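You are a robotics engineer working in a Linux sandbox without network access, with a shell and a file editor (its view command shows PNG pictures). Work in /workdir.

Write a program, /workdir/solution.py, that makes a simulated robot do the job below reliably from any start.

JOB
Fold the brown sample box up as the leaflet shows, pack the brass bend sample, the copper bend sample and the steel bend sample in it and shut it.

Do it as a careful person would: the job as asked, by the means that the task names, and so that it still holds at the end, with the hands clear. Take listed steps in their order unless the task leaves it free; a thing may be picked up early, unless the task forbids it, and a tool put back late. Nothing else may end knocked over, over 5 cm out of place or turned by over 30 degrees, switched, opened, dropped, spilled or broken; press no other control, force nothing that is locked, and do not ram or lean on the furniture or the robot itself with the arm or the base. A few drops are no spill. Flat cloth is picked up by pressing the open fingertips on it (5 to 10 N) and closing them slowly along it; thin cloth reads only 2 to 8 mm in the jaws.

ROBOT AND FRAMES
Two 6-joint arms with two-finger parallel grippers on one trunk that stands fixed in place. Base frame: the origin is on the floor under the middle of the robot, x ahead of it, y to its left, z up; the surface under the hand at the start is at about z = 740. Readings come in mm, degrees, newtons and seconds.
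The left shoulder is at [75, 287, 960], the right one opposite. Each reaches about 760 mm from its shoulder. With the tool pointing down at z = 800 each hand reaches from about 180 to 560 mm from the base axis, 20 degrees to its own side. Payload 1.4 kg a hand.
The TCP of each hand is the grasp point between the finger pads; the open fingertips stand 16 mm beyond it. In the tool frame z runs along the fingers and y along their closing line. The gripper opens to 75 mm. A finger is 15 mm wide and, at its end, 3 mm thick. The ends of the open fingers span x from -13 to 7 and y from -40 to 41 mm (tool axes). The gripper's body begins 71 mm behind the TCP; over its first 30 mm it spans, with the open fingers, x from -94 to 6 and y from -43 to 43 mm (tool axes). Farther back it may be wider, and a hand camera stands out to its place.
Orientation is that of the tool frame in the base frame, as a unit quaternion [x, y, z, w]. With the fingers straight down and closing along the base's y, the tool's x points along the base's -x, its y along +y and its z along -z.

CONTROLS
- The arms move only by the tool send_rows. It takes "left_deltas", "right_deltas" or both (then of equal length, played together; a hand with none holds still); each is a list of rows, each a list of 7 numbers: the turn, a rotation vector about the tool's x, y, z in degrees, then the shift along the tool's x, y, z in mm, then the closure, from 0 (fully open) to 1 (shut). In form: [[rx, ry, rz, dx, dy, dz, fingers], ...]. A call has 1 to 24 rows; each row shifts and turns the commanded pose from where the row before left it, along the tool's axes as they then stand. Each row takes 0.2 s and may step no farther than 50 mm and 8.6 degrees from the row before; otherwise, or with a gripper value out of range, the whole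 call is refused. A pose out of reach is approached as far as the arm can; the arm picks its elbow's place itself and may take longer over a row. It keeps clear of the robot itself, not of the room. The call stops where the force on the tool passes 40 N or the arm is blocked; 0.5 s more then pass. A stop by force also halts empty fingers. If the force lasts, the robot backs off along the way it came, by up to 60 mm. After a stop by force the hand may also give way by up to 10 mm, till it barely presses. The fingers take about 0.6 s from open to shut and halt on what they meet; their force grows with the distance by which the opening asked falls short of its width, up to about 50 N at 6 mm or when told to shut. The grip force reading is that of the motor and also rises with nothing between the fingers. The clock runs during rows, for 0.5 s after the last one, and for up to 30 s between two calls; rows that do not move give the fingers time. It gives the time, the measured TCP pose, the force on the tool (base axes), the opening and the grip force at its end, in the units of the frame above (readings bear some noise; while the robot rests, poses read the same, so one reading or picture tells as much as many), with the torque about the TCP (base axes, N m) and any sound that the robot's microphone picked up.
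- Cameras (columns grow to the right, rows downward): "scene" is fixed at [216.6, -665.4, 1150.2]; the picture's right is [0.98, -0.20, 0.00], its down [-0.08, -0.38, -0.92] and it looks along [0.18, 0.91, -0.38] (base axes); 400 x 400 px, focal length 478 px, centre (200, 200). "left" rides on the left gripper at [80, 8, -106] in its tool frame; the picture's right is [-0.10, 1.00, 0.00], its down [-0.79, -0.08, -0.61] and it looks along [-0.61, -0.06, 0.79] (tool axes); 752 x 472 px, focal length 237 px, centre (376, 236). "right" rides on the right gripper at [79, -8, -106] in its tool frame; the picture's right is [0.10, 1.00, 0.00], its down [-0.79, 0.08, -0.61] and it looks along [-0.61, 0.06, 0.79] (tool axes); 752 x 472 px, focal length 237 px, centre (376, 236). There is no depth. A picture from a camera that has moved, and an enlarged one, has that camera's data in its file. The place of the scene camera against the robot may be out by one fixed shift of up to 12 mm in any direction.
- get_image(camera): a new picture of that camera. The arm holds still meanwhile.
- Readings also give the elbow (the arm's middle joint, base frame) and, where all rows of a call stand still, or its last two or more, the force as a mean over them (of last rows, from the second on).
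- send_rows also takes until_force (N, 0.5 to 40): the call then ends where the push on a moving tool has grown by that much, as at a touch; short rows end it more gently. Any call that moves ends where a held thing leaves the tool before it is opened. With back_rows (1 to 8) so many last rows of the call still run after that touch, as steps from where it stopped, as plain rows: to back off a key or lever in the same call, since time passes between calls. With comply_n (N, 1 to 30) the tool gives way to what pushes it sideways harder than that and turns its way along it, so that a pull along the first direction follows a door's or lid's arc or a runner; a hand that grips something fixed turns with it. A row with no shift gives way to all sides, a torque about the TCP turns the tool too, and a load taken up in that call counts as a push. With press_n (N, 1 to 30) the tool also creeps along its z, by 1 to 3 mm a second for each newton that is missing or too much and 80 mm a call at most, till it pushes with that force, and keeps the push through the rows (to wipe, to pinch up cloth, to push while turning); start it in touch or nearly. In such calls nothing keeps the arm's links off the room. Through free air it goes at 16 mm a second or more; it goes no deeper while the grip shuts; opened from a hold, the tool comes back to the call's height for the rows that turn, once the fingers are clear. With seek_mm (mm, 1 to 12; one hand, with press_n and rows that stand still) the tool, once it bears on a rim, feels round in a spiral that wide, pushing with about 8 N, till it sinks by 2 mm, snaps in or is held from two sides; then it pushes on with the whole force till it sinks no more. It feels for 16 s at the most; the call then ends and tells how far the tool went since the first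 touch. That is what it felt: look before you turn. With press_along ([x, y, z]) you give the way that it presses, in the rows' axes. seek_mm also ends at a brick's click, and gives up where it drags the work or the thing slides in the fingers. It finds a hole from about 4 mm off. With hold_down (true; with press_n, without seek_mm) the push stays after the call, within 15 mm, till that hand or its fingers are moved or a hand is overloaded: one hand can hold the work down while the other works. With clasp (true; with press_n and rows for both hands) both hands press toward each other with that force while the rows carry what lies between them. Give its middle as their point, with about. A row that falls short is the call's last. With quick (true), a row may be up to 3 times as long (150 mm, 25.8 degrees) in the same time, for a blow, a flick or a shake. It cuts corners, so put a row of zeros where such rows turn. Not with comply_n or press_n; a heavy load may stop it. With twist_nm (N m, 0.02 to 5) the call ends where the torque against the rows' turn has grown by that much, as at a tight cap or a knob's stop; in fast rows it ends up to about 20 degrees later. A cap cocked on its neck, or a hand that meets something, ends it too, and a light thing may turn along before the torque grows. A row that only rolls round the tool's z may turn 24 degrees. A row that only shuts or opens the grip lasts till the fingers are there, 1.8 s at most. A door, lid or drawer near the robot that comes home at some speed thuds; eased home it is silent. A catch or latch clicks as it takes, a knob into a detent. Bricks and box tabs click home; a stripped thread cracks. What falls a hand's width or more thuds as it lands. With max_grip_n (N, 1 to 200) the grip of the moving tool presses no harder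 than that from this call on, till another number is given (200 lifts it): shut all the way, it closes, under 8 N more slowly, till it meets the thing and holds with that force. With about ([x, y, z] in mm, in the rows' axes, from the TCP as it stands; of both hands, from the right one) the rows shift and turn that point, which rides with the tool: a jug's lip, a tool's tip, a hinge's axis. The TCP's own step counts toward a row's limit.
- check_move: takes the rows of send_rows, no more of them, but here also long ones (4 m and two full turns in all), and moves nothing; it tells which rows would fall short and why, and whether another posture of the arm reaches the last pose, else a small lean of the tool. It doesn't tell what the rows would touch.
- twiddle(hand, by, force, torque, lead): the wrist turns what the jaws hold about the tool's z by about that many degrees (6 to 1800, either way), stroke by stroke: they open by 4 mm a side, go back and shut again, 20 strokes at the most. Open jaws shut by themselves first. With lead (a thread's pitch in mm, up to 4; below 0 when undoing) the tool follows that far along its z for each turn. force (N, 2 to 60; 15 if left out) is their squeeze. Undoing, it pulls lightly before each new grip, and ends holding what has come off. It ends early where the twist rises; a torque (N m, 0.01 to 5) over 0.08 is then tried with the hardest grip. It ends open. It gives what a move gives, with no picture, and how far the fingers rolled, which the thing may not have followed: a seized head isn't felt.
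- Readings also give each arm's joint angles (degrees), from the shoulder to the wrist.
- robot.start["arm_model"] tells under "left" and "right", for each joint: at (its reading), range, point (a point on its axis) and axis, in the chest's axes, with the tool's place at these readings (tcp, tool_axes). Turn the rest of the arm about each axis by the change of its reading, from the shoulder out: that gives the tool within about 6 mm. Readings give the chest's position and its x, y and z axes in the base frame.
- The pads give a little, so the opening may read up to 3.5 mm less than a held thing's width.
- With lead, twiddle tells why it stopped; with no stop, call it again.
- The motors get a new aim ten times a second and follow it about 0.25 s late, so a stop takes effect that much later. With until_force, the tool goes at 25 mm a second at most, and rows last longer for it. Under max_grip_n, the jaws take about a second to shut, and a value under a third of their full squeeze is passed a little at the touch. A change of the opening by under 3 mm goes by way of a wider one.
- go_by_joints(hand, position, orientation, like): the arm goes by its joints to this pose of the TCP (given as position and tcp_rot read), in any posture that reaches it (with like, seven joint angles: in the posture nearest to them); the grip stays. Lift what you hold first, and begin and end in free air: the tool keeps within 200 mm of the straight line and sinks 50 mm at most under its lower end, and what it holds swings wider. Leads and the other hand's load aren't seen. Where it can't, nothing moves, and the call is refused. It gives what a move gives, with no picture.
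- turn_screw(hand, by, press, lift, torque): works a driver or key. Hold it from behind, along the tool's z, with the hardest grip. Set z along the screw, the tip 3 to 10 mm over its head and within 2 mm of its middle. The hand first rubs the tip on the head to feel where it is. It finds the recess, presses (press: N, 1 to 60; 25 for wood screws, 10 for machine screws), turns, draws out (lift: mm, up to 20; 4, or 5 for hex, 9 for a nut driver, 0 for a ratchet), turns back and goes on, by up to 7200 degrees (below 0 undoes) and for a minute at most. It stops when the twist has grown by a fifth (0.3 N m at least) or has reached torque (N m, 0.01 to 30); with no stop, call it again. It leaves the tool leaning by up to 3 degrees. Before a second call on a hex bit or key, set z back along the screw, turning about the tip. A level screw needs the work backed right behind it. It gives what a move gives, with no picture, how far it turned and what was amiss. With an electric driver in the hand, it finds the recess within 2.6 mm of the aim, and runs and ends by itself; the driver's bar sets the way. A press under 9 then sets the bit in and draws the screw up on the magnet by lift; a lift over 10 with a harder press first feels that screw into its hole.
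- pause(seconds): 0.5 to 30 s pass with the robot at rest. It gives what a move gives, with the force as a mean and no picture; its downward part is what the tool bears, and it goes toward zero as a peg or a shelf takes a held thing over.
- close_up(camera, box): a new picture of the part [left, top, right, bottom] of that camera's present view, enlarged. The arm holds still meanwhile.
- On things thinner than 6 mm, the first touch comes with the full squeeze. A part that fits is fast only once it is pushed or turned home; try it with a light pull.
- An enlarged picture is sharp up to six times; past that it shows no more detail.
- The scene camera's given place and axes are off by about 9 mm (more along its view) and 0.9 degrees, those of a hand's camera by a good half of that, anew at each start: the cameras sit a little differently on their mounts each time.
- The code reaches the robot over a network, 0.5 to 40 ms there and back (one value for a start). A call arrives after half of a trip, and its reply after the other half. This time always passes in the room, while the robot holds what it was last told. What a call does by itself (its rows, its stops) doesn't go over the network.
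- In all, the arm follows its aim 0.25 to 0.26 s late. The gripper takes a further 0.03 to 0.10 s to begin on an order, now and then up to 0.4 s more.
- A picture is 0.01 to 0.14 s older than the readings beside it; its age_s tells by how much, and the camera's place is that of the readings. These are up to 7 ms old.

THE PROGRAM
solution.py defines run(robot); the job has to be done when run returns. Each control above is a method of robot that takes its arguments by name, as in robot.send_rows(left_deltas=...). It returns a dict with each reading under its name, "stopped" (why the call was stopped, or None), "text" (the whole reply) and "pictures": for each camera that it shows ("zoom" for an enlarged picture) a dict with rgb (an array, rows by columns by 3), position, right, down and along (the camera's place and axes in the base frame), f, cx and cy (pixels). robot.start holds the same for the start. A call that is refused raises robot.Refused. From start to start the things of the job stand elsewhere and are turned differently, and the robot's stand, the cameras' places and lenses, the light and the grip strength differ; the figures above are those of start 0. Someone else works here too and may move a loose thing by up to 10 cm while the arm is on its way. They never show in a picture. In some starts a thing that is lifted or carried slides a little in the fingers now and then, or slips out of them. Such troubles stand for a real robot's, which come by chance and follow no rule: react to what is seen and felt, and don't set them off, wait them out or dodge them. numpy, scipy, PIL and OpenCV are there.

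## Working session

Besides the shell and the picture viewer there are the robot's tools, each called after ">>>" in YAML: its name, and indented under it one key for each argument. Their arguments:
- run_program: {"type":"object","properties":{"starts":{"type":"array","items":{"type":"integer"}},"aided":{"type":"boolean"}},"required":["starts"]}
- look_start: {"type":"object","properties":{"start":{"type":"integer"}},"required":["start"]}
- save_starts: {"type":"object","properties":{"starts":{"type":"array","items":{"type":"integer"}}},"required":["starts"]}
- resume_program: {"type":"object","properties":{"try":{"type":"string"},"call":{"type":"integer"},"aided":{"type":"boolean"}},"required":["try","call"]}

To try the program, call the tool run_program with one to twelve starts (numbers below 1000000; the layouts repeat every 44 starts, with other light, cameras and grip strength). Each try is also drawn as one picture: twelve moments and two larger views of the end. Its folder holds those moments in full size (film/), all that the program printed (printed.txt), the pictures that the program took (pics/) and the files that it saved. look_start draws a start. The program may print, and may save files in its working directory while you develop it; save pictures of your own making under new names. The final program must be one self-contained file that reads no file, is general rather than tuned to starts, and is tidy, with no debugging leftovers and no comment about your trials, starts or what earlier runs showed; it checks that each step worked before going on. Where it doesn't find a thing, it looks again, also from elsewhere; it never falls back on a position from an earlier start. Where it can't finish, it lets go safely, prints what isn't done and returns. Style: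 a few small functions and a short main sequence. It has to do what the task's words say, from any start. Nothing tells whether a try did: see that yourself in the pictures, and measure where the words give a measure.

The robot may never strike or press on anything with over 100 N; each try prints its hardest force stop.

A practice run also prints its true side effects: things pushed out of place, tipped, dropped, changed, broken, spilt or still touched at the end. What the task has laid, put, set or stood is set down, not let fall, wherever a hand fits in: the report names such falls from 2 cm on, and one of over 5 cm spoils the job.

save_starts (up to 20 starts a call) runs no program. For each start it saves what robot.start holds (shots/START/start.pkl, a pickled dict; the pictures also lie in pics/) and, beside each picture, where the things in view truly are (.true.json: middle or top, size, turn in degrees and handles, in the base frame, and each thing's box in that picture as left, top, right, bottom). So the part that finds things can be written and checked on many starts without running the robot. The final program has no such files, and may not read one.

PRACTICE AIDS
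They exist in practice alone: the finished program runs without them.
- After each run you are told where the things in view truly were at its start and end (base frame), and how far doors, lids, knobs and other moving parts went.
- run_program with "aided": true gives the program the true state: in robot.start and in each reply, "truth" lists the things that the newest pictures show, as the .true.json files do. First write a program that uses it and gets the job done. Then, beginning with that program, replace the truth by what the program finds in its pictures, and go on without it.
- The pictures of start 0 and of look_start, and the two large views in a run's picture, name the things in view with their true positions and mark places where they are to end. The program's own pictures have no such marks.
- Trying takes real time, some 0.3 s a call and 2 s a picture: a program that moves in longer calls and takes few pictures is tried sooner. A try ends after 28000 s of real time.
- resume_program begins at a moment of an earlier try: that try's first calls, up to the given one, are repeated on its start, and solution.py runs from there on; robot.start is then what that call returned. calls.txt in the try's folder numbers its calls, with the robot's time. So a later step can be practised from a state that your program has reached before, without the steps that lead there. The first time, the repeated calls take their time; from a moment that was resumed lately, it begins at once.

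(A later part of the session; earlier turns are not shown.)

```bash
cd /workdir && cat src/f_move.py src/g_fold.py
```

```text
# ---------------------------------------------------------------- moving things about

def set_opening(rig, arm, opening, **options):
    arm.opening = opening
    rig.play({arm: [arm.goal] * 4}, **options)


def slide(rig, ways, force):
    """Presses shut fingertips on something and draws it over the table; ways gives each hand's poses."""
    for arm, way in ways.items():
        arm.opening, arm.point = 0, TIP
        rig.fly(arm, raised(way[0], 60), max_grip_n=20)
        rig.land(arm, way[0], (0, 0, -force))
    paths = {}
    for arm, way in ways.items():
        steps = np.diff([at(T, TIP) for T in way], axis=0)
        pushes = 0.5 * force * steps / np.maximum(np.linalg.norm(steps, axis=1, keepdims=True), 0.5) - (0, 0, force)
        paths[arm] = [(way[0], dict(push=arm.push + t * (pushes[0] - arm.push))) for t in (0.3, 0.6, 0.8)]
        paths[arm] += [(T, dict(push=push)) for T, push in zip(way[1:], pushes)]
    rig.play(paths, 2)
    rig.play({arm: rig.ramp(arm, [arm.goal] * 4, np.zeros(3)) + between(arm.goal, raised(arm.goal, 60), 15) for arm in ways})


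def passage(rig, target):
    """Places of the box on its way to a target."""
    change = target - rig.state[PLACE]
    return np.linspace(rig.state[PLACE], target, 3 + int((np.linalg.norm(change[:2]) + 3 * abs(change[2])) / 7))


def riding(rig, arm, places, point, yaw):
    """The poses of a hand that stays on a point of the box while that goes through these places."""
    spots = np.array([at(box_frame(place), (*point, CARD)) for place in places])
    if Table.read(rig.table.top, spots).min() < 10 or (arm is rig.right and arm.distance(spots).max() > 590):
        raise Trouble('there is no hold on the blank')
    ends = [arm.leaned(tool_pose(spot + (0, 0, 35), yaw, 0, -15), 0) for spot in spots[[0, -1]]]
    turns = [ends[0]] + between(*ends, math.inf, math.inf, least=len(spots) - 1)
    return [pose(T[:3, :3], spot - T[:3, :3] @ TIP) for T, spot in zip(turns, spots)]


def drag(rig, target):
    """Slides the blank; it takes both hands to turn it, so one alone first brings it within their reach."""
    change = target - rig.state[PLACE]
    turn = change[2]
    places = passage(rig, target + change * (0.1, 0.1, 0) + (0, 0, 4 * np.sign(turn)))
    ways = None
    if abs(turn) > 3:
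        with contextlib.suppress(Trouble):
            ways = {rig.left: riding(rig, rig.left, places, (np.clip(-turn, -45, 45), 190), -70),
                    rig.right: riding(rig, rig.right, places, (0, -40), 90)}
    park(rig, rig.right)
    if ways is None:
        places[:, 2] = places[0, 2]
        ways = {rig.left: riding(rig, rig.left, places, (0, 0), -70)}
    slide(rig, ways, 12)
    rig.state[PLACE] = places[-2]
    park(rig, rig.right)
    rig.loosen(15, 6)
    overlook(rig)


def overlook(rig):
    """Finds the box again from high above."""
    arm = rig.left
    arm.opening, arm.point = 75, TIP
    x, y, _ = at(rig.box, (0, 20, 0))
    top = rim_in(folded(rig.state[ANGLES]), slice(None))[:, 2].max()
    look(rig, arm, arm.leaned(tool_pose((max(x, 290), y, TABLE + max(130, top + 50)), -70)))


def look_at_front(rig, ranges=None):
    rig.right.opening, rig.right.point = 75, TIP
    rig.loosen(3, 2)
    look(rig, rig.right, rig.tool((-30, -140, 100), 0, -10, -10), ranges)


def grip_front(rig):
    """Holds the tray by its front wall."""
    arm = rig.right
    arm.opening, arm.point = 35, TIP
    goal = rig.tool((-15, -80.7, 27), 0, 0, -20)
    rig.fly(arm, raised(goal, 50))
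    rig.go(arm, goal, mm=12, hold=1)
    rig.settle(arm)
    set_opening(rig, arm, 0, max_grip_n=30)
    if not 6 < arm.gap < 16:
        raise Trouble('the front wall is not in the hand')


def let_go(rig, arm):
    rig.press(arm, np.zeros(3), hold=0)
    set_opening(rig, arm, 30)
    rig.lift(arm, 55)


def tow(rig, target):
    """Slides the tray by its front wall."""
    arm = rig.right
    park(rig, rig.left)
    look_at_front(rig)
    grip_front(rig)
    rig.go(arm, box_frame(target) @ inv(rig.box) @ arm.goal, mm=10, degrees=2, hold=1)
    rig.settle(arm, 2)
    rig.state[PLACE] = target
    rig.loosen(6, 4)
    let_go(rig, arm)
    look_at_front(rig)


# the least and the most x, y and turn of the box at which the hands can do a part of the job, and the best
FOR_SIDES = vec(350, 125, -8), vec(412, 200, 12), vec(400, 150, 0)
FOR_FRONT = vec(380, 120, -8), vec(413, 162, 10), vec(400, 150, 0)
FOR_PACKING = vec(365, 0, -8), vec(420, 85, 8), vec(395, 40, 0)
FOR_FLAPS = vec(345, 5, -6), vec(425, 90, 14), vec(395, 40, 0)
FOR_LID = vec(375, 10, -4), vec(412, 65, 4), vec(395, 40, 0)


def is_flat(rig):
    return rig.angle('inner wall') < 70


def room(rig, places, bounds, finger):
    """By how many mm the box at each place, and a finger beside it, keep within what is allowed."""
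    rim = rim_in(folded(rig.state[ANGLES]), np.arange(0, len(RIM), 10))
    points = np.array([[-64, -70, 0], [-64, np.clip(finger[1], 70, 240), 0], [0, -205 if is_flat(rig) else -70, 0], finger, *rim])
    spots = places[:, :1] + 1j * places[:, 1:2] + np.exp(1j * np.radians(places[:, 2:])) * (points[:, 0] + 1j * points[:, 1])
    spots = np.stack([spots.real, spots.imag], -1)
    margins = [Table.read(rig.table.top, spots[:, :3]), Table.read(rig.table.free, spots[:, 3:]) - 4, spots[:, 3:4, 0] - 247,
               (places - bounds[0]) * (1, 1, 2.5), (bounds[1] - places) * (1, 1, 2.5)]
    return np.hstack(margins).min(1)


def best_place(rig, bounds, finger=(0, 0, 0)):
    places = np.stack(np.meshgrid(*map(np.arange, bounds[0], bounds[1] + 1, (4, 10, 2))), -1).reshape(-1, 3)
    margins = room(rig, places, bounds, finger)
    best = (np.minimum(margins, 14) - 0.05 * np.linalg.norm((places - bounds[2]) * (1, 0.5, 3), axis=1)).argmax()
    return places[best], margins[best]


def arrange(rig, bounds, finger=(0, 0, 0)):
    """Moves the box, if need be, to where there is room to work on it; tells whether it did."""
    for moves in range(6):
        target, margin = best_place(rig, bounds, finger)
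        if room(rig, rig.state[None, PLACE], bounds, finger)[0] >= min(4 * rig.mishaps, margin - 6 - moves):
            return moves > 0
        clear_way(rig, passage(rig, target))
        (drag if is_flat(rig) else tow)(rig, target)
    raise Trouble('the box does not go where there is room for it')


def gap_to_box(rig, spots, places):
    """How far spots lie from the box, and from the room a hand needs before it, wherever it is among these places."""
    if is_flat(rig):
        low, high = vec((-131, -140), (-77, -195), (-5, -280)), vec((131, 335), (77, 0), (50, 0))
    else:
        low, high = vec((-88, -105)), vec((88, 335))
    gaps = []
    for place in places:
        inside = at(inv(box_frame(place)), np.insert(spots[..., :2], 2, TABLE, -1))[..., None, :2]
        gaps.append(np.linalg.norm(np.maximum(np.maximum(low - inside, inside - high), 0), axis=-1).min(-1))
    return np.min(gaps, 0)


def free_spots(rig, name, places):
    """Spots on the table to set a sample aside, the best first."""
    spots = GRID[::2, ::2].reshape(-1, 2)
    far = rig.right.distance(spots)
    places = [*places[::4], places[-1], best_place(rig, FOR_FRONT)[0] if is_flat(rig) else places[-1]]
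    margins = [gap_to_box(rig, spots, places) - 62, 2 * Table.read(rig.table.top, spots) - 90,
               Table.read(rig.table.free, spots) - 42, (520 - far) / 3, far - 250, spots[:, 0] - 262]
    margins += [np.linalg.norm(spots - other[:2], axis=1) - 80 for key, other in rig.samples.items() if key != name]
    cost = (np.minimum(margins, 0) ** 2).sum(0) + 0.3 * np.linalg.norm(spots - rig.samples[name][:2], axis=1)
    return spots[np.argsort(cost)[:100]]


def grasp_for(arm, sample, pitches):
    """A pose that takes a sample by its two long walls, and its pitch; None where there is none."""
    for pitch in pitches:
        for roll in (0, -10, 10):
            for yaw in sorted(sample[2] + 180 * np.arange(-2, 3), key=lambda yaw: abs(yaw - arm.bearing(sample)))[:2]:
                goal = tool_pose((*sample[:2], TABLE + 3), yaw, roll, pitch)
                if arm.easy(goal) and arm.easy(raised(goal, 45)):
                    return goal, pitch
    return None


def take(rig, name, goal):
    arm = rig.right
    arm.opening, arm.point = min(SAMPLES[name][0] + 24, 72), TIP
    rig.fly(arm, raised(goal, 62))
    rig.go(arm, raised(goal, 25), hold=2)
    rig.settle(arm, 2)
    height = rig.feel(arm, goal)
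    if height < 8:
        rig.go(arm, raised(goal, height + 5), hold=1)
        rig.settle(arm, 1.5)
        set_opening(rig, arm, 0, max_grip_n=30)
    note2(rig, arm, name, height)
    rig.carried = goal
    rig.go(arm, raised(goal, 45), mm=10, hold=1)
    if height >= 8 or arm.gap <= 12:
        rig.carried = None
    return rig.carried is not None


def put(rig, goal, height):
    """Carries what the right hand holds at a height and sets it down; False if it was lost on the way."""
    arm = rig.right
    rig.go(arm, raised(goal, height), mm=22, hold=1)
    rig.settle(arm, 1.5)
    held = arm.gap > 12
    if held:
        rig.go(arm, raised(goal, 14), mm=12, hold=1)
        rig.settle(arm, 1.5)
        rig.go(arm, raised(goal, -3), mm=4, hold=2)
        held = arm.gap > 12
        set_opening(rig, arm, arm.gap + 12)
    rig.carried = None
    rig.go(arm, raised(goal, 75), mm=15)
    return held


def rake(rig, name, spot):
    """Draws a sample toward a spot with the fingertips pressed on it."""
    arm, sample = rig.right, rig.samples[name][:2]
    way = (spot - sample) / max(1, np.linalg.norm(spot - sample) / 120)
    start = vec(*(sample - 4 * way / np.linalg.norm(way)), TABLE + 12)
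    for roll, turn in itertools.product((0, -32), (70, 45, 20, -70)):
        with contextlib.suppress(Trouble):
            first, last = (arm.leaned(tool_pose(place, arm.bearing(start) + turn, roll), 0) for place in (start, start + (*way, 0)))
            break
    else:
        raise Trouble(f'the {name} sample is out of reach')
    slide(rig, {arm: [first] + between(first, last, 7, 3, least=2)}, 5)
    rig.samples[name][:2] += way


def set_aside(rig, name, places):
    """Takes a sample to a free spot, or draws it toward one if it can't be taken."""
    arm, spots = rig.right, free_spots(rig, name, places)
    grasp = grasp_for(arm, rig.samples[name], (-20, -30, 0, 20))
    if grasp is None:
        rake(rig, name, spots[0])
    elif take(rig, name, grasp[0]):
        goals = (tool_pose((*spot, TABLE + 3), yaw, 0, grasp[1]) for spot in spots for yaw in (arm.bearing(spot), 80))
        goal = next((goal for goal in goals if arm.easy(goal) and arm.easy(raised(goal, 45))), grasp[0])
        if put(rig, goal, 45):
            rig.samples[name][:2] = at(goal, TIP)[:2]
    elif np.linalg.norm(rig.samples[name] - find_sample(rig, name)) < 15:
        rake(rig, name, spots[0])


def clear_way(rig, places):
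    """Sets aside the samples that lie in the way of the box at these places, the nearest first."""
    for name in sorted(rig.samples, key=lambda name: rig.right.distance(rig.samples[name])):
        if name not in rig.packed and gap_to_box(rig, rig.samples[name], places) < 42:
            for _ in range(7):
                if gap_to_box(rig, find_sample(rig, name), places) > 38:
                    break
                set_aside(rig, name, places)
            else:
                raise Trouble(f'the {name} sample stays in the way')


def in_tray(rig, sample):
    return at(inv(rig.box), (*sample[:2], TABLE))[:2]


def pack(rig, name):
    """Lays a sample in its place in the tray."""
    arm, slot = rig.right, vec(*SAMPLES[name][1], CARD + 3)
    for _ in range(8):
        sample = find_sample(rig, name)
        place = in_tray(rig, sample)
        if (abs(place) < (43, 42)).all():
            rig.packed.add(name)
            return
        grasp = grasp_for(arm, sample, (-20, -28))
        if (abs(place) < 80).all():
            rake(rig, name, at(rig.box, slot * 0.7)[:2])
        elif grasp is None:
            set_aside(rig, name, rig.state[None, PLACE])
        elif take(rig, name, grasp[0]):
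            brink = place * min(1, 140 / abs(place).max())
            for height in (48, 78):
                rig.go(arm, arm.leaned(rig.tool((*brink, height), 0, 0, grasp[1])), mm=22)
            if put(rig, rig.tool(slot, 0, 0, grasp[1]), 72):
                sample[:2] = at(rig.box, slot)[:2]
        elif np.linalg.norm(sample - find_sample(rig, name)) < 15:
            rake(rig, name, free_spots(rig, name, rig.state[None, PLACE])[0])
    raise Trouble(f'the {name} sample is not packed')


# ---------------------------------------------------------------- folding

# flap: its width, and the tool's yaw for bending it
FLAPS = {'near side': (51.4, -90), 'far side': (51.4, -90), 'near wing': (43.4, -90), 'far wing': (43.4, -90),
         'tuck': (41.6, 0), 'inner wall': (48.5, 0)}


def flap(name):
    """A flap's width, the tool's yaw, a point of the crease, the way out, and which finger is the inner one."""
    width, yaw = FLAPS[name]
    _, hinge, outward, _ = PANELS[name]
    return width, yaw, vec(*hinge, 0), vec(*outward, 0), -np.sign(np.dot(outward, (-sin(yaw), cos(yaw))))


def look_at_flap(rig, arm, name, limits):
    """Measures a flap's fold from where its edge shows against the table: from outside, and from inside once it is steep."""
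    _, yaw, hinge, outward, _ = flap(name)
    arm.point, arm.opening = TIP, 75
    rig.loosen(8, 3)
    for away in (48 - 20 * outward[0], -45):
        view = hinge + away * outward + 20 * vec(cos(yaw), sin(yaw), 0) + (0, 0, 85)
        look(rig, arm, arm.leaned(rig.tool(view, yaw)), {name: limits})
        if rig.angle(name) < 62:
            return
        limits = 50, rig.angle(name), 100


def curl(rig, arm, name, most):
    """Bends a flap further with one hand.

    The inner fingertip stands on the card inside the crease, the outer finger closes on the flap's edge,
    and the hand rolls about the inner tip. The crease keeps about half of the bend.
    """
    width, yaw, hinge, outward, inner = flap(name)
    start = max(rig.angle(name), 0)
    edge = width * cos(start) + 1.5 * sin(start)
    inset = min((71.5 if start < 10 else 68) - edge, 54)

    def step(roll, gap, squeeze=0):
        point = vec(0, inner * (gap / 2 + 2.5), 16)
        return rig.tool(hinge - outward * inset + (0, 0, CARD), yaw, inner * roll, 0, point), dict(point=point, opening=min(gap - squeeze, 75))

    level, steepest = -2.3 if start < 6 else -1.0, 32 if name in ('inner wall', 'far wing') else 26
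    goal, changes = step(level, 75)
    vars(arm).update(changes)
    rig.fly(arm, raised(goal, 75))
    rig.land(arm, goal, (0, 0, -22))
    rig.press(arm, outward * (2.5 * outward[0] - 1.5) + (0, 0, -22), rows=2, hold=0)
    note('pinch', rig, arm, name, 'land')
    touch = inset + edge - 2.5
    rig.play({arm: [step(level, gap, 6) for gap in np.linspace(75, touch, 4)[1:]]}, max_grip_n=13)
    note('pinch', rig, arm, name, 'shut')
    way = []
    for roll in np.linspace(level, steepest, 7)[1:]:
        rise = min(width * sin(start) + inset * sin(roll), width)
        way.append((roll, math.sqrt(width ** 2 - rise ** 2) + inset * cos(roll) - 1))
    rig.play({arm: [step(*place, 7) for place in way]}, max_grip_n=12)
    note('pinch', rig, arm, name, '')
    if most > 90 and steepest + math.degrees(math.asin(rise / width)) > 68:
        rig.play({arm: [step(steepest, gap, 4) for gap in np.linspace(arm.gap, inset * cos(steepest), 9)[1:]]}, 1, max_grip_n=13)
        note('pinch', rig, arm, name, '')
    way = [(steepest, arm.gap)]
    if start > 42 and most > 120:
        radius = inset * sin(steepest) + 1.5
        for angle in np.linspace(90 + steepest, most, 9)[1:]:
            across, up = inset + radius * cos(angle) + 1.5 * sin(angle), radius * sin(angle) - 1.5 * cos(angle) - 1.5
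            way.append((math.degrees(math.atan2(up, across)), math.hypot(across, up) - 2.5))
        for part in (way[1:5], way[5:]):
            rig.play({arm: [step(*place, 2) for place in part]}, 1, max_grip_n=17)
            note('pinch', rig, arm, name, '')
    back = way[::-2] + [(steepest, gap) for gap in np.linspace(way[0][1], 75, 4)[1:]]
    rig.play({arm: [step(*place, -6) for place in back]})
    rig.lift(arm, 65)
    look_at_flap(rig, arm, name, (0, start + 10, 100 if most > 90 else 40))
    note('pinch', rig, arm, name, 'end')


def bend(rig, name, enough, most, bounds):
    """Curls a flap with the left hand until it stays bent far enough."""
    width, _, hinge, outward, _ = flap(name)
    for passes in range(8):
        if arrange(rig, bounds, hinge + (width + 9) * outward) or passes == 0:
            park(rig, rig.right)
            look_at_flap(rig, rig.left, name, (0, rig.angle(name), 100))
        if rig.angle(name) >= enough:
            return
        curl(rig, rig.left, name, most)
    raise Trouble(f'the {name} does not stay bent')


def sweep(rig, name):
    """Folds a side that has its first bend far over with the flat of one finger, while the other hand holds the base down."""
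    arm, holder = rig.left, rig.right
    width, yaw, hinge, outward, inner = flap(name)

    def step(angle, share=1.0, away=0.0):
        if angle < 90:
            out = width * cos(angle) + 1.5 * sin(angle)
            up = max(1, 1.5 + width * sin(angle) - np.interp(angle, [12, 40, 90], [11, 16, 11]))
            force = -outward * np.interp(angle, [40, 70, 90], [8.5, 6, 5.6]) + (0, 0, np.interp(angle, [12, 25, 35], [0, 1.2, 0]))
        else:
            out, up = (width - 10.4) * cos(angle) + 1.5 * sin(angle), 1.5 + (width - 10.4) * sin(angle) - 1.5 * cos(angle)
            force = 5.6 * (-outward * sin(angle) + (0, 0, cos(angle)))
        goal = rig.tool(hinge + outward * (out + away) + (0, 27, up), yaw, -3 * inner, -15, (0, -inner * 37.5, 16))
        return goal, dict(push=rig.box[:3, :3] @ force * share)

    def brace(rows, force):
        return rig.ramp(holder, [holder.goal] * rows, force * outward + (0, 0, -16))

    park(rig, arm)
    holder.opening, holder.point = 0, TIP
    goal = rig.tool((-5, -51, CARD), 0, -30, -5)
    rig.fly(holder, raised(goal, 85), max_grip_n=20)
    rig.land(holder, goal, (0, 0, -16))
    arm.opening, arm.point = 75, vec(0, -inner * 37.5, 16)
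    rig.loosen(3, 2)
    look(rig, arm, raised(step(rig.angle(name), away=12)[0], 70))
    start = rig.angle(name)
    rig.go(arm, raised(step(start, away=10)[0], 12), mm=15, hold=1)
    rig.go(arm, step(start, away=10)[0], mm=4, hold=1)
    rig.settle(arm, 1.5)
    rig.play({arm: [step(start, share, 10 * max(1 - 2 * share, 0)) for share in np.linspace(0, 1, 7)[1:]], holder: brace(6, 5.5 + 1.5 * outward[0])})
    rig.play({arm: [step(angle) for angle in np.linspace(start, 65, 11)[1:]]}, 1)
    rep(rig, arm, 'half')
    rig.loosen(10, 4)
    look(rig, arm, ranges={name: (0, 65, 95)})
    reached = rig.angle(name)
    if reached > 40:
        rig.play({arm: [step(angle) for angle in np.linspace(reached, 145, 15)[1:]], holder: brace(14, 3.5 + 1.5 * outward[0])}, 1)
        reached = 145
    rep(rig, arm, 'over')
    back = [step(reached - angle, max(0, 1 - angle / 45), 0.08 * angle) for angle in np.linspace(0, 0.6 * reached, 11)[1:]]
    rig.play({arm: back, holder: brace(10, 0)})
    rig.expect(name, reached / 2, 8)
    rig.lift(arm, 55)
    rig.back_out(holder, 60)
    park(rig, holder)
    look_at_flap(rig, arm, name, (0, reached / 2, 90))


def raise_sides(rig):
    """Folds both sides up; first, while a hand fits there, it gives the front edge the slight bend that lets a finger under it."""
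    bend(rig, 'inner wall', 10, 0, FOR_SIDES)
    for name in ('far side', 'near side'):
        for enough in (10, 15, 18, 20):
            if rig.angle(name) < 64:
                bend(rig, name, enough, 0, FOR_SIDES)
                sweep(rig, name)
        if rig.angle(name) < 64:
            raise Trouble(f'the {name} does not stay up')


def fold_ear(rig, arm, name, most):
    """Leads an ear round its upright crease with the shut fingertips, which touch it near its free end only."""
    k, (_, (u, v), _, _) = NAMES.index(name), PANELS[name]
    arm.opening, arm.point = 0, TIP

    def step(angle, force):
        angles = rig.state[ANGLES]
        angles[k] = angle
        T = folded(angles)[k]
        goal = rig.tool(at(T, (np.sign(u) * 109, v + np.sign(v) * 47, -6)), *((-90, 0, -30) if v > 0 else (85 - rig.state[PLACE[2]], 0, -40)))
        return goal, dict(push=rig.box[:3, :3] @ T[:3, 2] * force)

    start = min(rig.angle(name), 40) - 25
    goal = step(start, 0)[0]
    rig.fly(arm, raised(goal, 55), max_grip_n=20)
    rig.go(arm, goal, mm=12)
    rig.play({arm: [step(angle, 2) for angle in np.linspace(start, most, 21)[1:]]}, 1)
    rep(rig, arm, 'ear')
    rig.play({arm: [step(angle, 0) for angle in np.linspace(most, 45, 9)[1:]]})
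    rig.lift(arm, 55)
    rig.expect(name, 0.5 * most, 5)


def fold_front_ears(rig):
    """Folds each front ear in with the right hand while the left one keeps its side from giving way."""
    arrange(rig, FOR_FRONT)
    clear_way(rig, rig.state[None, PLACE])
    for side in ('far side', 'near side'):
        ear = side.replace('side', 'front ear')
        for _ in range(4):
            park(rig, rig.right)
            look_at_flap(rig, rig.left, side, (40, 70, 95))
            look(rig, rig.left, ranges={ear: (0, 0, 100)})
            rep(rig, rig.left, 'sees ear %.0f' % rig.angle(ear))
            if rig.angle(ear) > 55:
                break
            straddle(rig, rig.left, side)
            stand(rig, side, 18)
            look_at_front(rig, {side: (70, 82, 92)})
            rep(rig, rig.left, 'sees side %.0f' % rig.angle(side))
            fold_ear(rig, rig.right, ear, 155)
            regrip(rig, rig.left, 52)
            rig.expect(side, 73, 5)
            park(rig, rig.right)
            rig.lift(rig.left, 75)
        else:
            raise Trouble(f'the {ear} does not stay in')


def on_arc(centre, radius, angle, force, dip=0):
    """Where a fingertip stands behind a panel that swings up toward the lid, and how it pushes."""
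    way = vec(0, sin(angle), cos(angle))
    return vec(0, centre[0] - radius * cos(angle), centre[1] + radius * sin(angle)) - 1.5 * way, force * vec(0, sin(angle + dip), cos(angle + dip))


def scoop_front(rig, arm):
    """Slips a fingertip under the slightly raised front edge and bends the front wall half up."""
    arm.opening, arm.point = 75, vec(0, -37.5, 16)

    def step(place, force, roll=-55):
        return rig.tool(place, 0, roll, 0, arm.point), dict(push=rig.box[:3, :3] @ force)

    goal = step((0, -205, 2), np.zeros(3))[0]
    rig.fly(arm, raised(goal, 70))
    height = 3.2 + rig.feel(arm, goal)
    rep(rig, arm, 'felt')
    rig.go(arm, step((0, -203, height), np.zeros(3))[0], mm=3, hold=2)
    rig.settle(arm, 0.7, 3)
    rep(rig, arm, 'front')
    rig.play({arm: [step((0, v, height), np.zeros(3), -55) for v in np.linspace(-203, -184, 6)[1:]]}, 1)
    rep(rig, arm, 'under')
    for part in np.split(np.linspace(0, 72, 13)[1:], 2):
        rig.play({arm: [step(*on_arc((-84.2, height + 1.5), 99 - angle / 8, angle, min(2.5, angle / 5)), -55 + angle / 4) for angle in part]})
        rep(rig, arm, 'up')
    rig.play({arm: [step(*on_arc((-84.2, 3), 90 + max(0, 50 - angle), angle, 0), -55 + angle / 4) for angle in np.linspace(72, 15, 8)[1:]]})
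    rig.lift(arm, 70)


def straddle(rig, arm, name):
    """Holds the base down with the inner fingertip while the outer finger waits outside a side."""
    _, yaw, _, outward, inner = flap(name)
    arm.opening, arm.point = 52, vec(6, inner * 27.2, 16)
    goal = rig.tool(70 * outward + (0, 62, CARD), yaw, 2 * inner, -30, arm.point)
    rig.fly(arm, raised(goal, 75), hold=1)
    rig.land(arm, goal, (0, 0, -15))


def regrip(rig, arm, opening, hold=0, **options):
    """Changes the opening while the inner fingertip stays where it is."""
    path = []
    for gap in np.linspace(arm.opening, opening, 8)[1:]:
        point = vec(6, np.sign(arm.point[1]) * (gap / 2 + 1.2), 16)
        path.append((pose(arm.goal[:3, :3], at(arm.goal, arm.point - point)), dict(point=point, opening=gap)))
    rig.play({arm: path}, hold, **options)


def stand(rig, side, opening=6):
    regrip(rig, rig.left, opening, 3, max_grip_n=10)
    rig.expect(side, 92 - 0.6 * opening, 2)
    rep(rig, rig.left, 'stood')


def front_step(rig, place, force, roll, gap):
    point = vec(0, gap / 2 + 1.2, 16)
    return rig.tool(place - vec(25, 0, 0), 0, roll, -20, point), dict(point=point, opening=gap, push=rig.box[:3, :3] @ force)


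def raise_front(rig, arm):
    """Pushes the front wall up against the ears and leads the inner wall over them until it is nearly level."""
    start = max(rig.angle('front wall') - 4, 4)
    goal, changes = front_step(rig, *on_arc((-84.2, 1.5), 122, start, 0), -43, 0)
    vars(arm).update(changes)
    rig.fly(arm, raised(goal, 60), max_grip_n=30)
    rig.go(arm, goal, mm=12)
    under = [front_step(rig, *on_arc((-84.2, 1.5), radius, start, 0), -43, 0) for radius in (110, 98, 88, 88)]
    up = [front_step(rig, *on_arc((-84.2, 1.5), 87, start + (88 - start) * t, min(2.5, 12 * t), 35), -43, min(54, 100 * t))
          for t in np.linspace(0, 1, 13)[1:]]
    rig.play({arm: under + up})
    rep(rig, arm, 'up')


def level_front(rig, arm):
    for part in np.split(np.linspace(0, 1, 13)[1:], 3):
        rig.play({arm: [front_step(rig, *on_arc((-84.2, 52.4), 38, 100 + 72 * t, min(6.5, 2.5 + 16 * t), 15), -43, 54) for t in part]})
        rep(rig, arm, 'over')


def lock_front(rig, arm):
    """Pinches the inner wall down against the front wall until its tabs snap into their slots."""
    path, clicks = [], rig.clicks
    for angle in np.linspace(172, 270, 13)[1:]:
        place, force = on_arc((-77.3, 52.4), 31, angle, 8)
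        _, across, up = place - (0, -86, 22)
        path.append(front_step(rig, place, force * (0, 0, 1), -math.degrees(math.atan2(up, across)), math.hypot(across, up) - 1.2))
    rig.play({arm: path}, max_grip_n=30)
    rep(rig, arm, 'down')
    arm.opening = 0
    rig.play({arm: [arm.goal] * 3}, max_grip_n=200)
    rep(rig, arm, 'shut')
    for roll in (7, 10, 13, 15):
        if arm.gap > 12:
            rock(rig, arm, -8, 0)
        if arm.gap < 12:
            rock(rig, arm, roll, 14)
        if rig.clicks > clicks + 1:
            break
    return rig.clicks > clicks


def rock(rig, arm, roll, force):
    """Rolls the squeezing hand about the top of the wall and back, which draws the inner wall down (or up) along it."""
    rest, axis, pivot = arm.goal, -rig.box[:3, 0], at(rig.box, (0, -82, 52))

    def step(share):
        R = rotv(axis * math.radians(roll * share))
        return pose(R, pivot - R @ pivot) @ rest, dict(twist=170 * roll * share * axis, push=vec(0, 0, -force * min(1, 2 * share)))

    rig.play({arm: [step(share) for share in np.linspace(0, 1, 7)[1:]]}, 1)
    rep(rig, arm, 'rock %d' % roll)
    rig.play({arm: [step(share) for share in np.linspace(1, 0, 5)[1:]]})
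    rep(rig, arm, 'back')


def expect_front(rig, wall, top, inner, doubt):
    for name, angle in zip(('front wall', 'wall top', 'inner wall'), (wall, top, inner)):
        rig.expect(name, angle, doubt)


def roll_over(rig):
    """Raises the front wall and rolls the inner wall over the ears, while the left hand stands up the sides."""
    left, right = rig.left, rig.right
    if rig.angle('front wall') < 17:
        arrange(rig, FOR_FRONT)
    look_at_flap(rig, left, 'near side', (40, 70, 95))
    straddle(rig, left, 'near side')
    for _ in range(4):
        look_at_front(rig, {'front wall': (0, rig.angle('front wall'), 70)})
        if rig.angle('front wall') > 17:
            break
        scoop_front(rig, right)
        rig.expect('front wall', 30, 8)
    else:
        raise Trouble('the front wall does not come up')
    raise_front(rig, right)
    stand(rig, 'near side')
    expect_front(rig, 48, 25, 18, 8)
    level_front(rig, right)
    regrip(rig, left, 52)
    rig.lift(left, 75)
    straddle(rig, left, 'far side')
    stand(rig, 'far side')
    expect_front(rig, 48, 50, 40, 8)
    if lock_front(rig, right):
        expect_front(rig, 90, 77, 103, 1.5)
        for ear in ('near front ear', 'far front ear'):
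            rig.expect(ear, 90, 1.5)
    let_go(rig, right)
    park(rig, right)
    regrip(rig, left, 52)
    rig.lift(left, 75)


def roll_front(rig):
    """Closes the front of the tray, and checks that it holds itself and both sides upright."""
    if is_flat(rig):
        roll_over(rig)
    rig.loosen(8, 4)
    rig.left.opening, rig.left.point = 75, TIP
    walls = 'near side', 'far side', 'front wall'
    look(rig, rig.left, rig.tool((0, 20, 110), -90, 0, 0), {name: (40, 89, 92) for name in walls})
    rep(rig, rig.left, 'rolled %.0f %.0f %.0f' % tuple(map(rig.angle, walls)))
    if rig.angle('front wall') < 75:
        expect_front(rig, rig.angle('front wall'), 50, 50, 8)
    if min(map(rig.angle, walls)) < 80:
        raise Trouble('the front wall does not hold the sides')
    for name in walls:
        rig.expect(name, 89.5, 1)


def fold_back_ears(rig):
    left = rig.left
    arrange(rig, FOR_PACKING)
    park(rig, left)
    look_at_front(rig)
    grip_front(rig)
    rig.press(rig.right, (0, 0, -6))
    for ear in ('near back ear', 'far back ear'):
        for _ in range(3):
            left.opening = 75
            rig.loosen(3, 2)
            look(rig, left, rig.tool((0, 200, 110), -90, 0, -15), {ear: (0, rig.angle(ear), 100)})
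            if rig.angle(ear) > 70:
                break
            fold_ear(rig, left, ear, 185)
        else:
            raise Trouble(f'the {ear} does not stay in')
    let_go(rig, rig.right)


def pack_samples(rig):
    arrange(rig, FOR_PACKING)
    park(rig, rig.left)
    for name in SAMPLES:
        look_at_front(rig)
        pack(rig, name)
```

```bash
cd /workdir && cat src/h_lid.py src/i_main.py dev/hooks.py dev/y2.py dev/y4.py; cat dev/sum dev/mk2
```

```text
# ---------------------------------------------------------------- shutting

def crease_lid(rig):
    """Bends the wings square, and the tuck less far, so that it will press on the front wall and hold the lid shut."""
    for name, enough, most in (('far wing', 85, 182), ('near wing', 85, 182), ('tuck', 45, 110)):
        bend(rig, name, enough, most, FOR_FLAPS)


def lift_lid(rig, arm):
    """Lifts the lid by its tuck, so that it stays far enough off the table to get a finger under it."""
    tuck = rig.angle('tuck')

    def step(angle):
        angles, lid = np.zeros(len(NAMES)), min(angle, 9)
        angles[[NAMES.index(name) for name in ('back wall', 'lid', 'tuck')]] = angle, lid, tuck - angle / 4
        return rig.tool(at(folded(angles)[-1], (0, 293.4 + 20, 1.5)), 0, 90 - tuck - 0.75 * angle - lid, -10)

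    arm.opening, arm.point = 35, TIP
    back = pose(np.eye(3), (0, 0, -45))
    rig.fly(arm, raised(step(0) @ back, 30))
    rig.play({arm: [step(0) @ back] + between(step(0) @ back, step(0), mm=12)}, 1)
    set_opening(rig, arm, 0, max_grip_n=20)
    rig.play({arm: [step(angle) for angle in np.linspace(0, 60, 16)[1:]]}, 1)
    rep(rig, arm, 'lifted')
    rig.play({arm: [step(angle) for angle in np.linspace(60, 20, 9)[1:]]})
    rep(rig, arm, 'lowered')
    set_opening(rig, arm, 40)
    rig.go(arm, arm.goal @ back, mm=15)
    rep(rig, arm, 'free')


LID_CREASE = vec(0, 84.2, 52.4)


def turned(angle):
    """The way a panel points that has swung up from the lid's side by an angle."""
    return vec(0, cos(angle), sin(angle))


def lid_step(rig, angle, reach=80, gap=0, push=None):
    """A fingertip behind the lid, which has turned by an angle in all; opened, the other one stands by the crease."""
    centre, radius = (vec(0, 84.2, 1.5), reach + 51) if angle < 90 else (LID_CREASE, reach)
    point = vec(0, -gap / 2 - 1.2, 16)
    goal = rig.tool(centre + radius * turned(angle) - 2 * turned(angle + 90), 0, np.interp(angle, [40, 90, 145, 190], [52, 35, 35, -10]), -15, point)
    if push is None:
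        return goal, dict(point=point, opening=gap, push=rig.box[:3, :3] @ turned(angle + 90) * min(1, angle / 60) * 230 / radius)
    force, lever = push
    return goal, dict(point=point + (0, reach - lever, 0), opening=gap, push=rig.box[:3, :3] @ force)


def tuck_step(rig, v, z, force=0, roll=-22):
    """The shut fingers before the tuck, their upright face toward its edge."""
    return rig.tool((0, v, z), 0, roll, -10), dict(push=rig.box[:3, :3] @ vec(0, force, 0))


def look_at_lid(rig):
    """Measures the two folds of the lid; once both have been bent, they spring back alike."""
    rig.left.opening, rig.left.point = 75, TIP
    rig.loosen(4, 2)
    ranges = {('back wall', 'lid'): (25, 75, 94)} if rig.angle('lid') > 20 else {'back wall': (0, rig.angle('back wall'), 60)}
    look(rig, rig.left, rig.left.leaned(rig.tool((-10, 200, 235), 0, 0, -15)), ranges)
    rep(rig, rig.left, 'lid %.0f %.0f' % (rig.angle('back wall'), rig.angle('lid')))


def shut_lid(rig, arm, helper):
    """Swings the back wall up and the lid over, while the helper holds the tray down by its front wall."""
    helper.opening, helper.point = 0, TIP
    goal = rig.tool((0, -80, 55), 0, -45, -10)
    rig.fly(helper, raised(goal, 30), max_grip_n=30)
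    rig.land(helper, goal, (0, 3, -13))
    look_at_lid(rig)
    arm.opening = 0
    start = rig.angle('back wall') - 8
    if rig.angle('lid') > 20:
        way = [(angle, 80) for angle in np.linspace(58, 90, 7)]
    else:
        way = [(start, reach) for reach in (215, 195, 175, 155)]
        way += [(angle, np.interp(angle, [50, 90], [138, 80])) for angle in np.linspace(start, 90, 13)]
    rig.fly(arm, raised(lid_step(rig, *way[0])[0], 70))
    rig.go(arm, lid_step(rig, *way[0])[0], mm=15)
    rig.play({arm: [lid_step(rig, *place) for place in way]})
    rep(rig, arm, 'up')
    for name in ('back wall', 'lid'):
        rig.expect(name, 50, 8)
    rig.play({arm: [lid_step(rig, angle, 78, np.interp(angle, [100, 140], [0, 69])) for angle in np.linspace(90, 150, 15)[1:]]}, 1)
    rep(rig, arm, 'over')
    rig.play({arm: [lid_step(rig, 150, 78, 69, ((0, -1, -force), 190 / force)) for force in np.linspace(3, 6, 4)]}, 1)
    rep(rig, arm, 'palm')
    guide_tuck(rig, arm, helper)


def guide_tuck(rig, arm, helper):
    """Brings the lid down, while the helper's upright finger bends the tuck in behind the front wall."""
    rig.lift(helper, 8)
    rig.go(helper, tuck_step(rig, -122, 68, roll=-45)[0])
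    rig.go(helper, tuck_step(rig, -112, 74)[0], hold=1)
    rep(rig, helper, 'before'); peek(rig)
    way = [(150 + 3 * t, -112 + 39 * t, 74 - 6 * t, np.clip(9 * t - 2.5, 0, 5.5)) for t in np.linspace(0, 1, 11)[1:]]
    way += [(153 + 15 * t, -73, max(61, 68 - 20 * t), 5.5 - 1.5 * t) for t in np.linspace(0, 1, 11)[1:]]
    for part in np.split(np.array(way), 4):
        rig.play({arm: [lid_step(rig, angle, 78, 69, ((0, -1 - 0.5 * force, -6 - force), (190 + 37 * force) / (6 + force))) for angle, _, _, force in part],
                  helper: [tuck_step(rig, *row[1:]) for row in part]}, 1)
        rep(rig, helper, 'down')
    peek(rig)
    rig.play({arm: [lid_step(rig, 168 + 13 * t, 78, 69, ((0, 3 * t - 3, -10 - 5 * t), 36 + 24 * t)) for t in np.linspace(0, 1, 9)[1:]],
              helper: [tuck_step(rig, -73 - 25 * t, 61 + 6 * t, max(0, 4 - 16 * t)) for t in np.linspace(0, 1, 9)[1:]]}, 1)
    rep(rig, arm, 'pressed'); peek(rig)
    rig.back_out(helper, 50)
    rig.go(helper, tuck_step(rig, -190, 110)[0])
    rig.lift(arm, 60)
    rep(rig, arm, 'free')
    park(rig, arm)


def shut_box(rig):
    left, right = rig.left, rig.right
    for _ in range(6):
        look_at_lid(rig)
        if rig.angle('back wall') + rig.angle('lid') > 172:
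            return
        if arrange(rig, FOR_LID):
            continue
        look_at_front(rig)
        if rig.angle('back wall') > 13:
            shut_lid(rig, left, right)
        else:
            grip_front(rig)
            rig.press(right, (0, 0, -6))
            rig.loosen(3, 2)
            look(rig, left, rig.tool((-30, 250, 110)))
            lift_lid(rig, left)
            let_go(rig, right)
            rig.expect('back wall', 20, 8)
    raise Trouble('the lid does not stay shut')


# ---------------------------------------------------------------- the job

def withdraw(rig, arm):
    """Lets go of the card and draws the fingers out along their length."""
    arm.relax()
    if at(arm.goal, TIP)[2] < TABLE + 150:
        arm.opening = min(arm.gap + 14, 75) if arm.gap > 2 else 0
        rig.play({arm: [arm.goal] * 3})
        rig.back_out(arm, 55)


def recover(rig):
    """Puts a carried sample back, takes both hands clear and finds the box again."""
    if rig.carried is not None:
        with contextlib.suppress(Trouble):
            rig.right.relax()
            rig.lift(rig.right, max(1, TABLE + 80 - at(rig.right.goal, TIP)[2]))
            put(rig, rig.carried, 75)
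    for action, arm in itertools.product((withdraw, park), (rig.right, rig.left)):
        with contextlib.suppress(Trouble):
            action(rig, arm)
    with contextlib.suppress(Trouble):
        rig.loosen(8, 4)
        overlook(rig)


def attempt(rig, step):
    """Does a step, which goes on from what it finds, and tries again after a mishap."""
    for rig.mishaps in range(6):
        try:
            step(rig)
            return True
        except Trouble as trouble:
            print(f'{step.__name__}: {trouble}')
            trace(rig)
            recover(rig)
    return False


STEPS = [survey, raise_sides, fold_front_ears, roll_front, fold_back_ears, pack_samples, crease_lid, shut_box]


def run(robot):
    rig = Rig(robot)
    left_to_do = list(STEPS)
    while left_to_do and attempt(rig, left_to_do[0]):
        left_to_do.pop(0)
    park(rig, rig.left)
    if left_to_do:
        print('Not done:', ', '.join(step.__name__.replace('_', ' ') for step in left_to_do))


# ================================================================ development only
import pickle, time
np.set_printoptions(precision=1, suppress=True, linewidth=220)
_print = print
def print(*a):
    with open('out.txt', 'a') as f: _print(*a, file=f)
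TRUE = {'near': 'left', 'far': 'right'}
def true_name(n): return 'brown sample box ' + {'tuck': 'lid flap', 'near wing': 'left lid wing', 'far wing': 'right lid wing'}.get(n, ' '.join(TRUE.get(w, w) for w in n.split()))
CAP = 1800
class Spy:
    def __init__(s, robot):
        s.r, s.start, s.Refused, s.calls, s.log, s.rig, s.last, s.truth = robot, robot.start, robot.Refused, 0, [], None, robot.start, {}
        s.truth.update({t['name']: t for t in robot.start.get('truth') or []})
    def __getattr__(s, n):
        def call(**k):
            r = getattr(s.r, n)(**k); s.calls += 1
            if n == 'check_move': return r
            assert r.get('clock', 0) < CAP, 'time'
            s.truth.update({t['name']: t for t in r.get('truth') or []})
            e = dict(kind=n, call=s.calls, state=s.rig.state.copy(), opt={a: b for a, b in k.items() if 'deltas' not in a}, true={a: s.truth[true_name(a)]['now'] for a in NAMES[1:] if true_name(a) in s.truth}, tbox=s.truth.get('brown sample box'))
            if n in ('get_image', 'close_up'):
                p = dict(list(r['pictures'].values())[0]); p['rgb'] = cv2.imencode('.jpg', p['rgb'], [cv2.IMWRITE_JPEG_QUALITY, 96, cv2.IMWRITE_JPEG_SAMPLING_FACTOR, 0x111111])[1]; e['pic'] = p; e['cov'] = s.rig.cov.astype(np.float32)
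            else:
                s.last = r
                odd = [l[:110] for l in r['text'].split('\n') if re.search('click|thud|sound|hear|stopped in|reach', l)]
                if odd: print('!!', r['clock'], *odd)
            e['r'] = {a: v for a, v in s.last.items() if a not in ('pictures', 'text', 'truth', 'arm_model')}
            e['arms'] = {h.name: dict(goal=h.goal, point=h.point, push=h.push, ordered=h.ordered, opening=h.opening) for h in (s.rig.left, s.rig.right)}
            s.log.append(e); return r
        return call
    def now(s, n): return s.truth.get(true_name(n), {}).get('now', np.nan)
def ab(n): return ''.join(w[0] for w in n.split()).upper() + ('g' if 'wing' in n else '')
SHOWN = {}
def angles(rig, least=1.5):
    new = {n: rig.robot.now(n) for n in NAMES[1:] if abs(rig.robot.now(n) - SHOWN.get(n, 0)) > least}; SHOWN.update(new)
    return ' '.join('%s=%.0f' % (ab(n), a) for n, a in new.items())
LINE = []
def note(what, rig, arm, name, tag):
    z = (inv(rig.box) @ arm.pose)[:3, 2]
    if tag == 'land': LINE[:] = ['%.0f %s %.0f' % (rig.robot.last['clock'], name, rig.robot.now(name))]
    elif tag == 'end':
        print(*LINE, '-> %.0f (seen %.0f)' % (rig.robot.now(name), rig.angle(name)), rig.state[PLACE].round().astype(int))
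    else: LINE.append('g%.0f/%.0fN:%.0f' % (arm.gap, arm.grip, rig.robot.now(name)))
_fit_box = fit_box
def fit_box(rig, eye, picture, *a, **k):
    before = (inv(rig.box) @ eye.pose)[:3, 3] if hasattr(eye, 'pose') else 0
    r = _fit_box(rig, eye, picture, *a, **k)
    if hasattr(eye, 'pose') and (VERBOSE or r[0] < 3 * r[1] + 20): print('  look', eye.name, r, (inv(rig.box) @ eye.pose)[:3, 3] - before, rig.state[PLACE])
    return r
VERBOSE = False
def ckpt(rig, name):
    spy = rig.robot; rig.robot = None; pickle.dump((rig, spy.calls, spy.truth), open(name + '.ck', 'wb')) if False else None
    d = {k: (v if k not in ('left', 'right', 'scene') else None) for k, v in vars(rig).items()}
    arms = {h.name: {k: v for k, v in vars(h).items() if k not in ('chain', 'state')} for h in (rig.left, rig.right)}
    start = {k: v for k, v in (rig.first if hasattr(rig, 'first') else spy.start).items()}
    d['table'] = rig.table and vars(rig.table)
    d.pop('first', None); pickle.dump((d, arms, spy.calls, spy.truth, start), open(name + '.ck', 'wb')); rig.robot = spy; print('CKPT', name, spy.calls)
def begin(robot, path=None):
    spy = Spy(robot)
    if path:
        d, arms, spy.calls, spy.truth, start = pickle.load(open('/workdir/runs/' + path + '.ck', 'rb')); spy.start = start
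    rig = Rig(spy); spy.rig = rig; rig.first = spy.start
    if path:
        rig.state[:] = d.pop('state'); vars(rig).update({k: v for k, v in d.items() if v is not None})
        for h in (rig.left, rig.right): vars(h).update(arms[h.name])
        for h in (rig.left, rig.right): h.calibrated = True
        if rig.table: t = Table.__new__(Table); vars(t).update(rig.table); rig.table = t
    return rig
def guarded(rig, f):
    import traceback
    try: f(rig)
    except (Trouble, AssertionError) as e: print('GAVE UP', e)
    finally: pickle.dump(dict(log=rig.robot.log, start=rig.first), open('log.pkl', 'wb'))
def rep(rig, arm, tag=''):
    print('%.0f' % rig.robot.last['clock'], tag, arm.name[0], '%.0f,%.0f,%.0f' % tuple(rig.where(arm)), 'F%.0f,%.0f,%.0f' % tuple(-(np.array(rig.robot.last[arm.name + '_ft_force']) @ rig.box[:3, :3])), 'g%.0f/%.0f' % (arm.gap, arm.grip), angles(rig))
def peek(rig, half=150, c=(0, 0, 30)):
    p = rig.scene.picture; X = at(inv(p.given) @ rig.box, c); x = p.pixels(X); k = half * p.f / X[2]
    rig.picture(rig.scene, [int(np.clip(v, 0, 400)) for v in (x[0] - k, x[1] - k, x[0] + k, x[1] + k)])
def note2(rig, arm, name, height): print('%.0f take' % rig.robot.last['clock'], name, 'h%.0f g%.0f' % (height, arm.gap))
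def tbox(rig): t = rig.robot.truth.get('brown sample box'); return vec(*t['centre'][:2], t['yaw']) if t else vec(0, 0, 0)
_find_sample, _drag, _rake = find_sample, drag, rake
def find_sample(rig, name):
    p = _find_sample(rig, name); t = rig.robot.truth.get(name + ' bend sample')
    if t:
        e = np.r_[p[:2] - t['centre'][:2] - (rig.state[PLACE] - tbox(rig))[:2], (p[2] - t['yaw'] + 90) % 180 - 90]
        if VERBOSE or abs(e).max() > 6 or t['tilt'] > 10: print('  saw', name, p.round(), 'err', e.round(), 'tilt', t['tilt'])
    return p
def drag(rig, target):
    a = rig.state[PLACE]; _drag(rig, target); print('%.0f drag' % rig.robot.last['clock'], a.round(), '>', target, '=', rig.state[PLACE].round(), tbox(rig))
def rake(rig, name, spot): print('%.0f rake' % rig.robot.last['clock'], name, rig.samples[name].round(), spot.round()); _rake(rig, name, spot)
_tow = tow
def tow(rig, target):
    a = rig.state[PLACE]; _tow(rig, target); print('%.0f tow' % rig.robot.last['clock'], a.round(), '>', target, '=', rig.state[PLACE].round())
def trace(rig):
    import traceback, sys
    print('   at %.0f' % rig.robot.last['clock'], '>'.join(f.name + ':%d' % f.lineno for f in traceback.extract_tb(sys.exc_info()[2])[1:] if f.name not in ('send', 'play', 'go')), rig.state[PLACE].round(), angles(rig))
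    assert rig.mishaps < PATIENCE
PATIENCE = 2
def steps(first, last):
    def job(rig):
        angles(rig)
        for step in STEPS[first:last + 1]:
            assert attempt(rig, step); ckpt(rig, step.__name__)
    return job
def run(robot): guarded(begin(robot), steps(0, 7))
def run(robot):
    if robot.start['clock'] > 500: guarded(begin(robot, '072_start12/fold_front_ears'), steps(3, 3))
    else: guarded(begin(robot, '072_start4/raise_sides'), steps(2, 3))
cd /workdir; for d in runs/$1_start*; do echo "== $d: $(grep CKPT $d/out.txt | awk '{printf "%s:%s ", substr($2,1,9), $3}')"; grep -A1 -E "^[a-z_]+: |GAVE" $d/out.txt | grep -v "^--" | cut -c1-${2:-170}; done
cd /workdir; cat src/[a-y]_*.py dev/hooks.py dev/$1.py > solution.py; python3 -m py_compile solution.py; [ -n "$2" ] && python3 dev/mock2.py $2 | cut -c1-200 | head -${3:-15}
```

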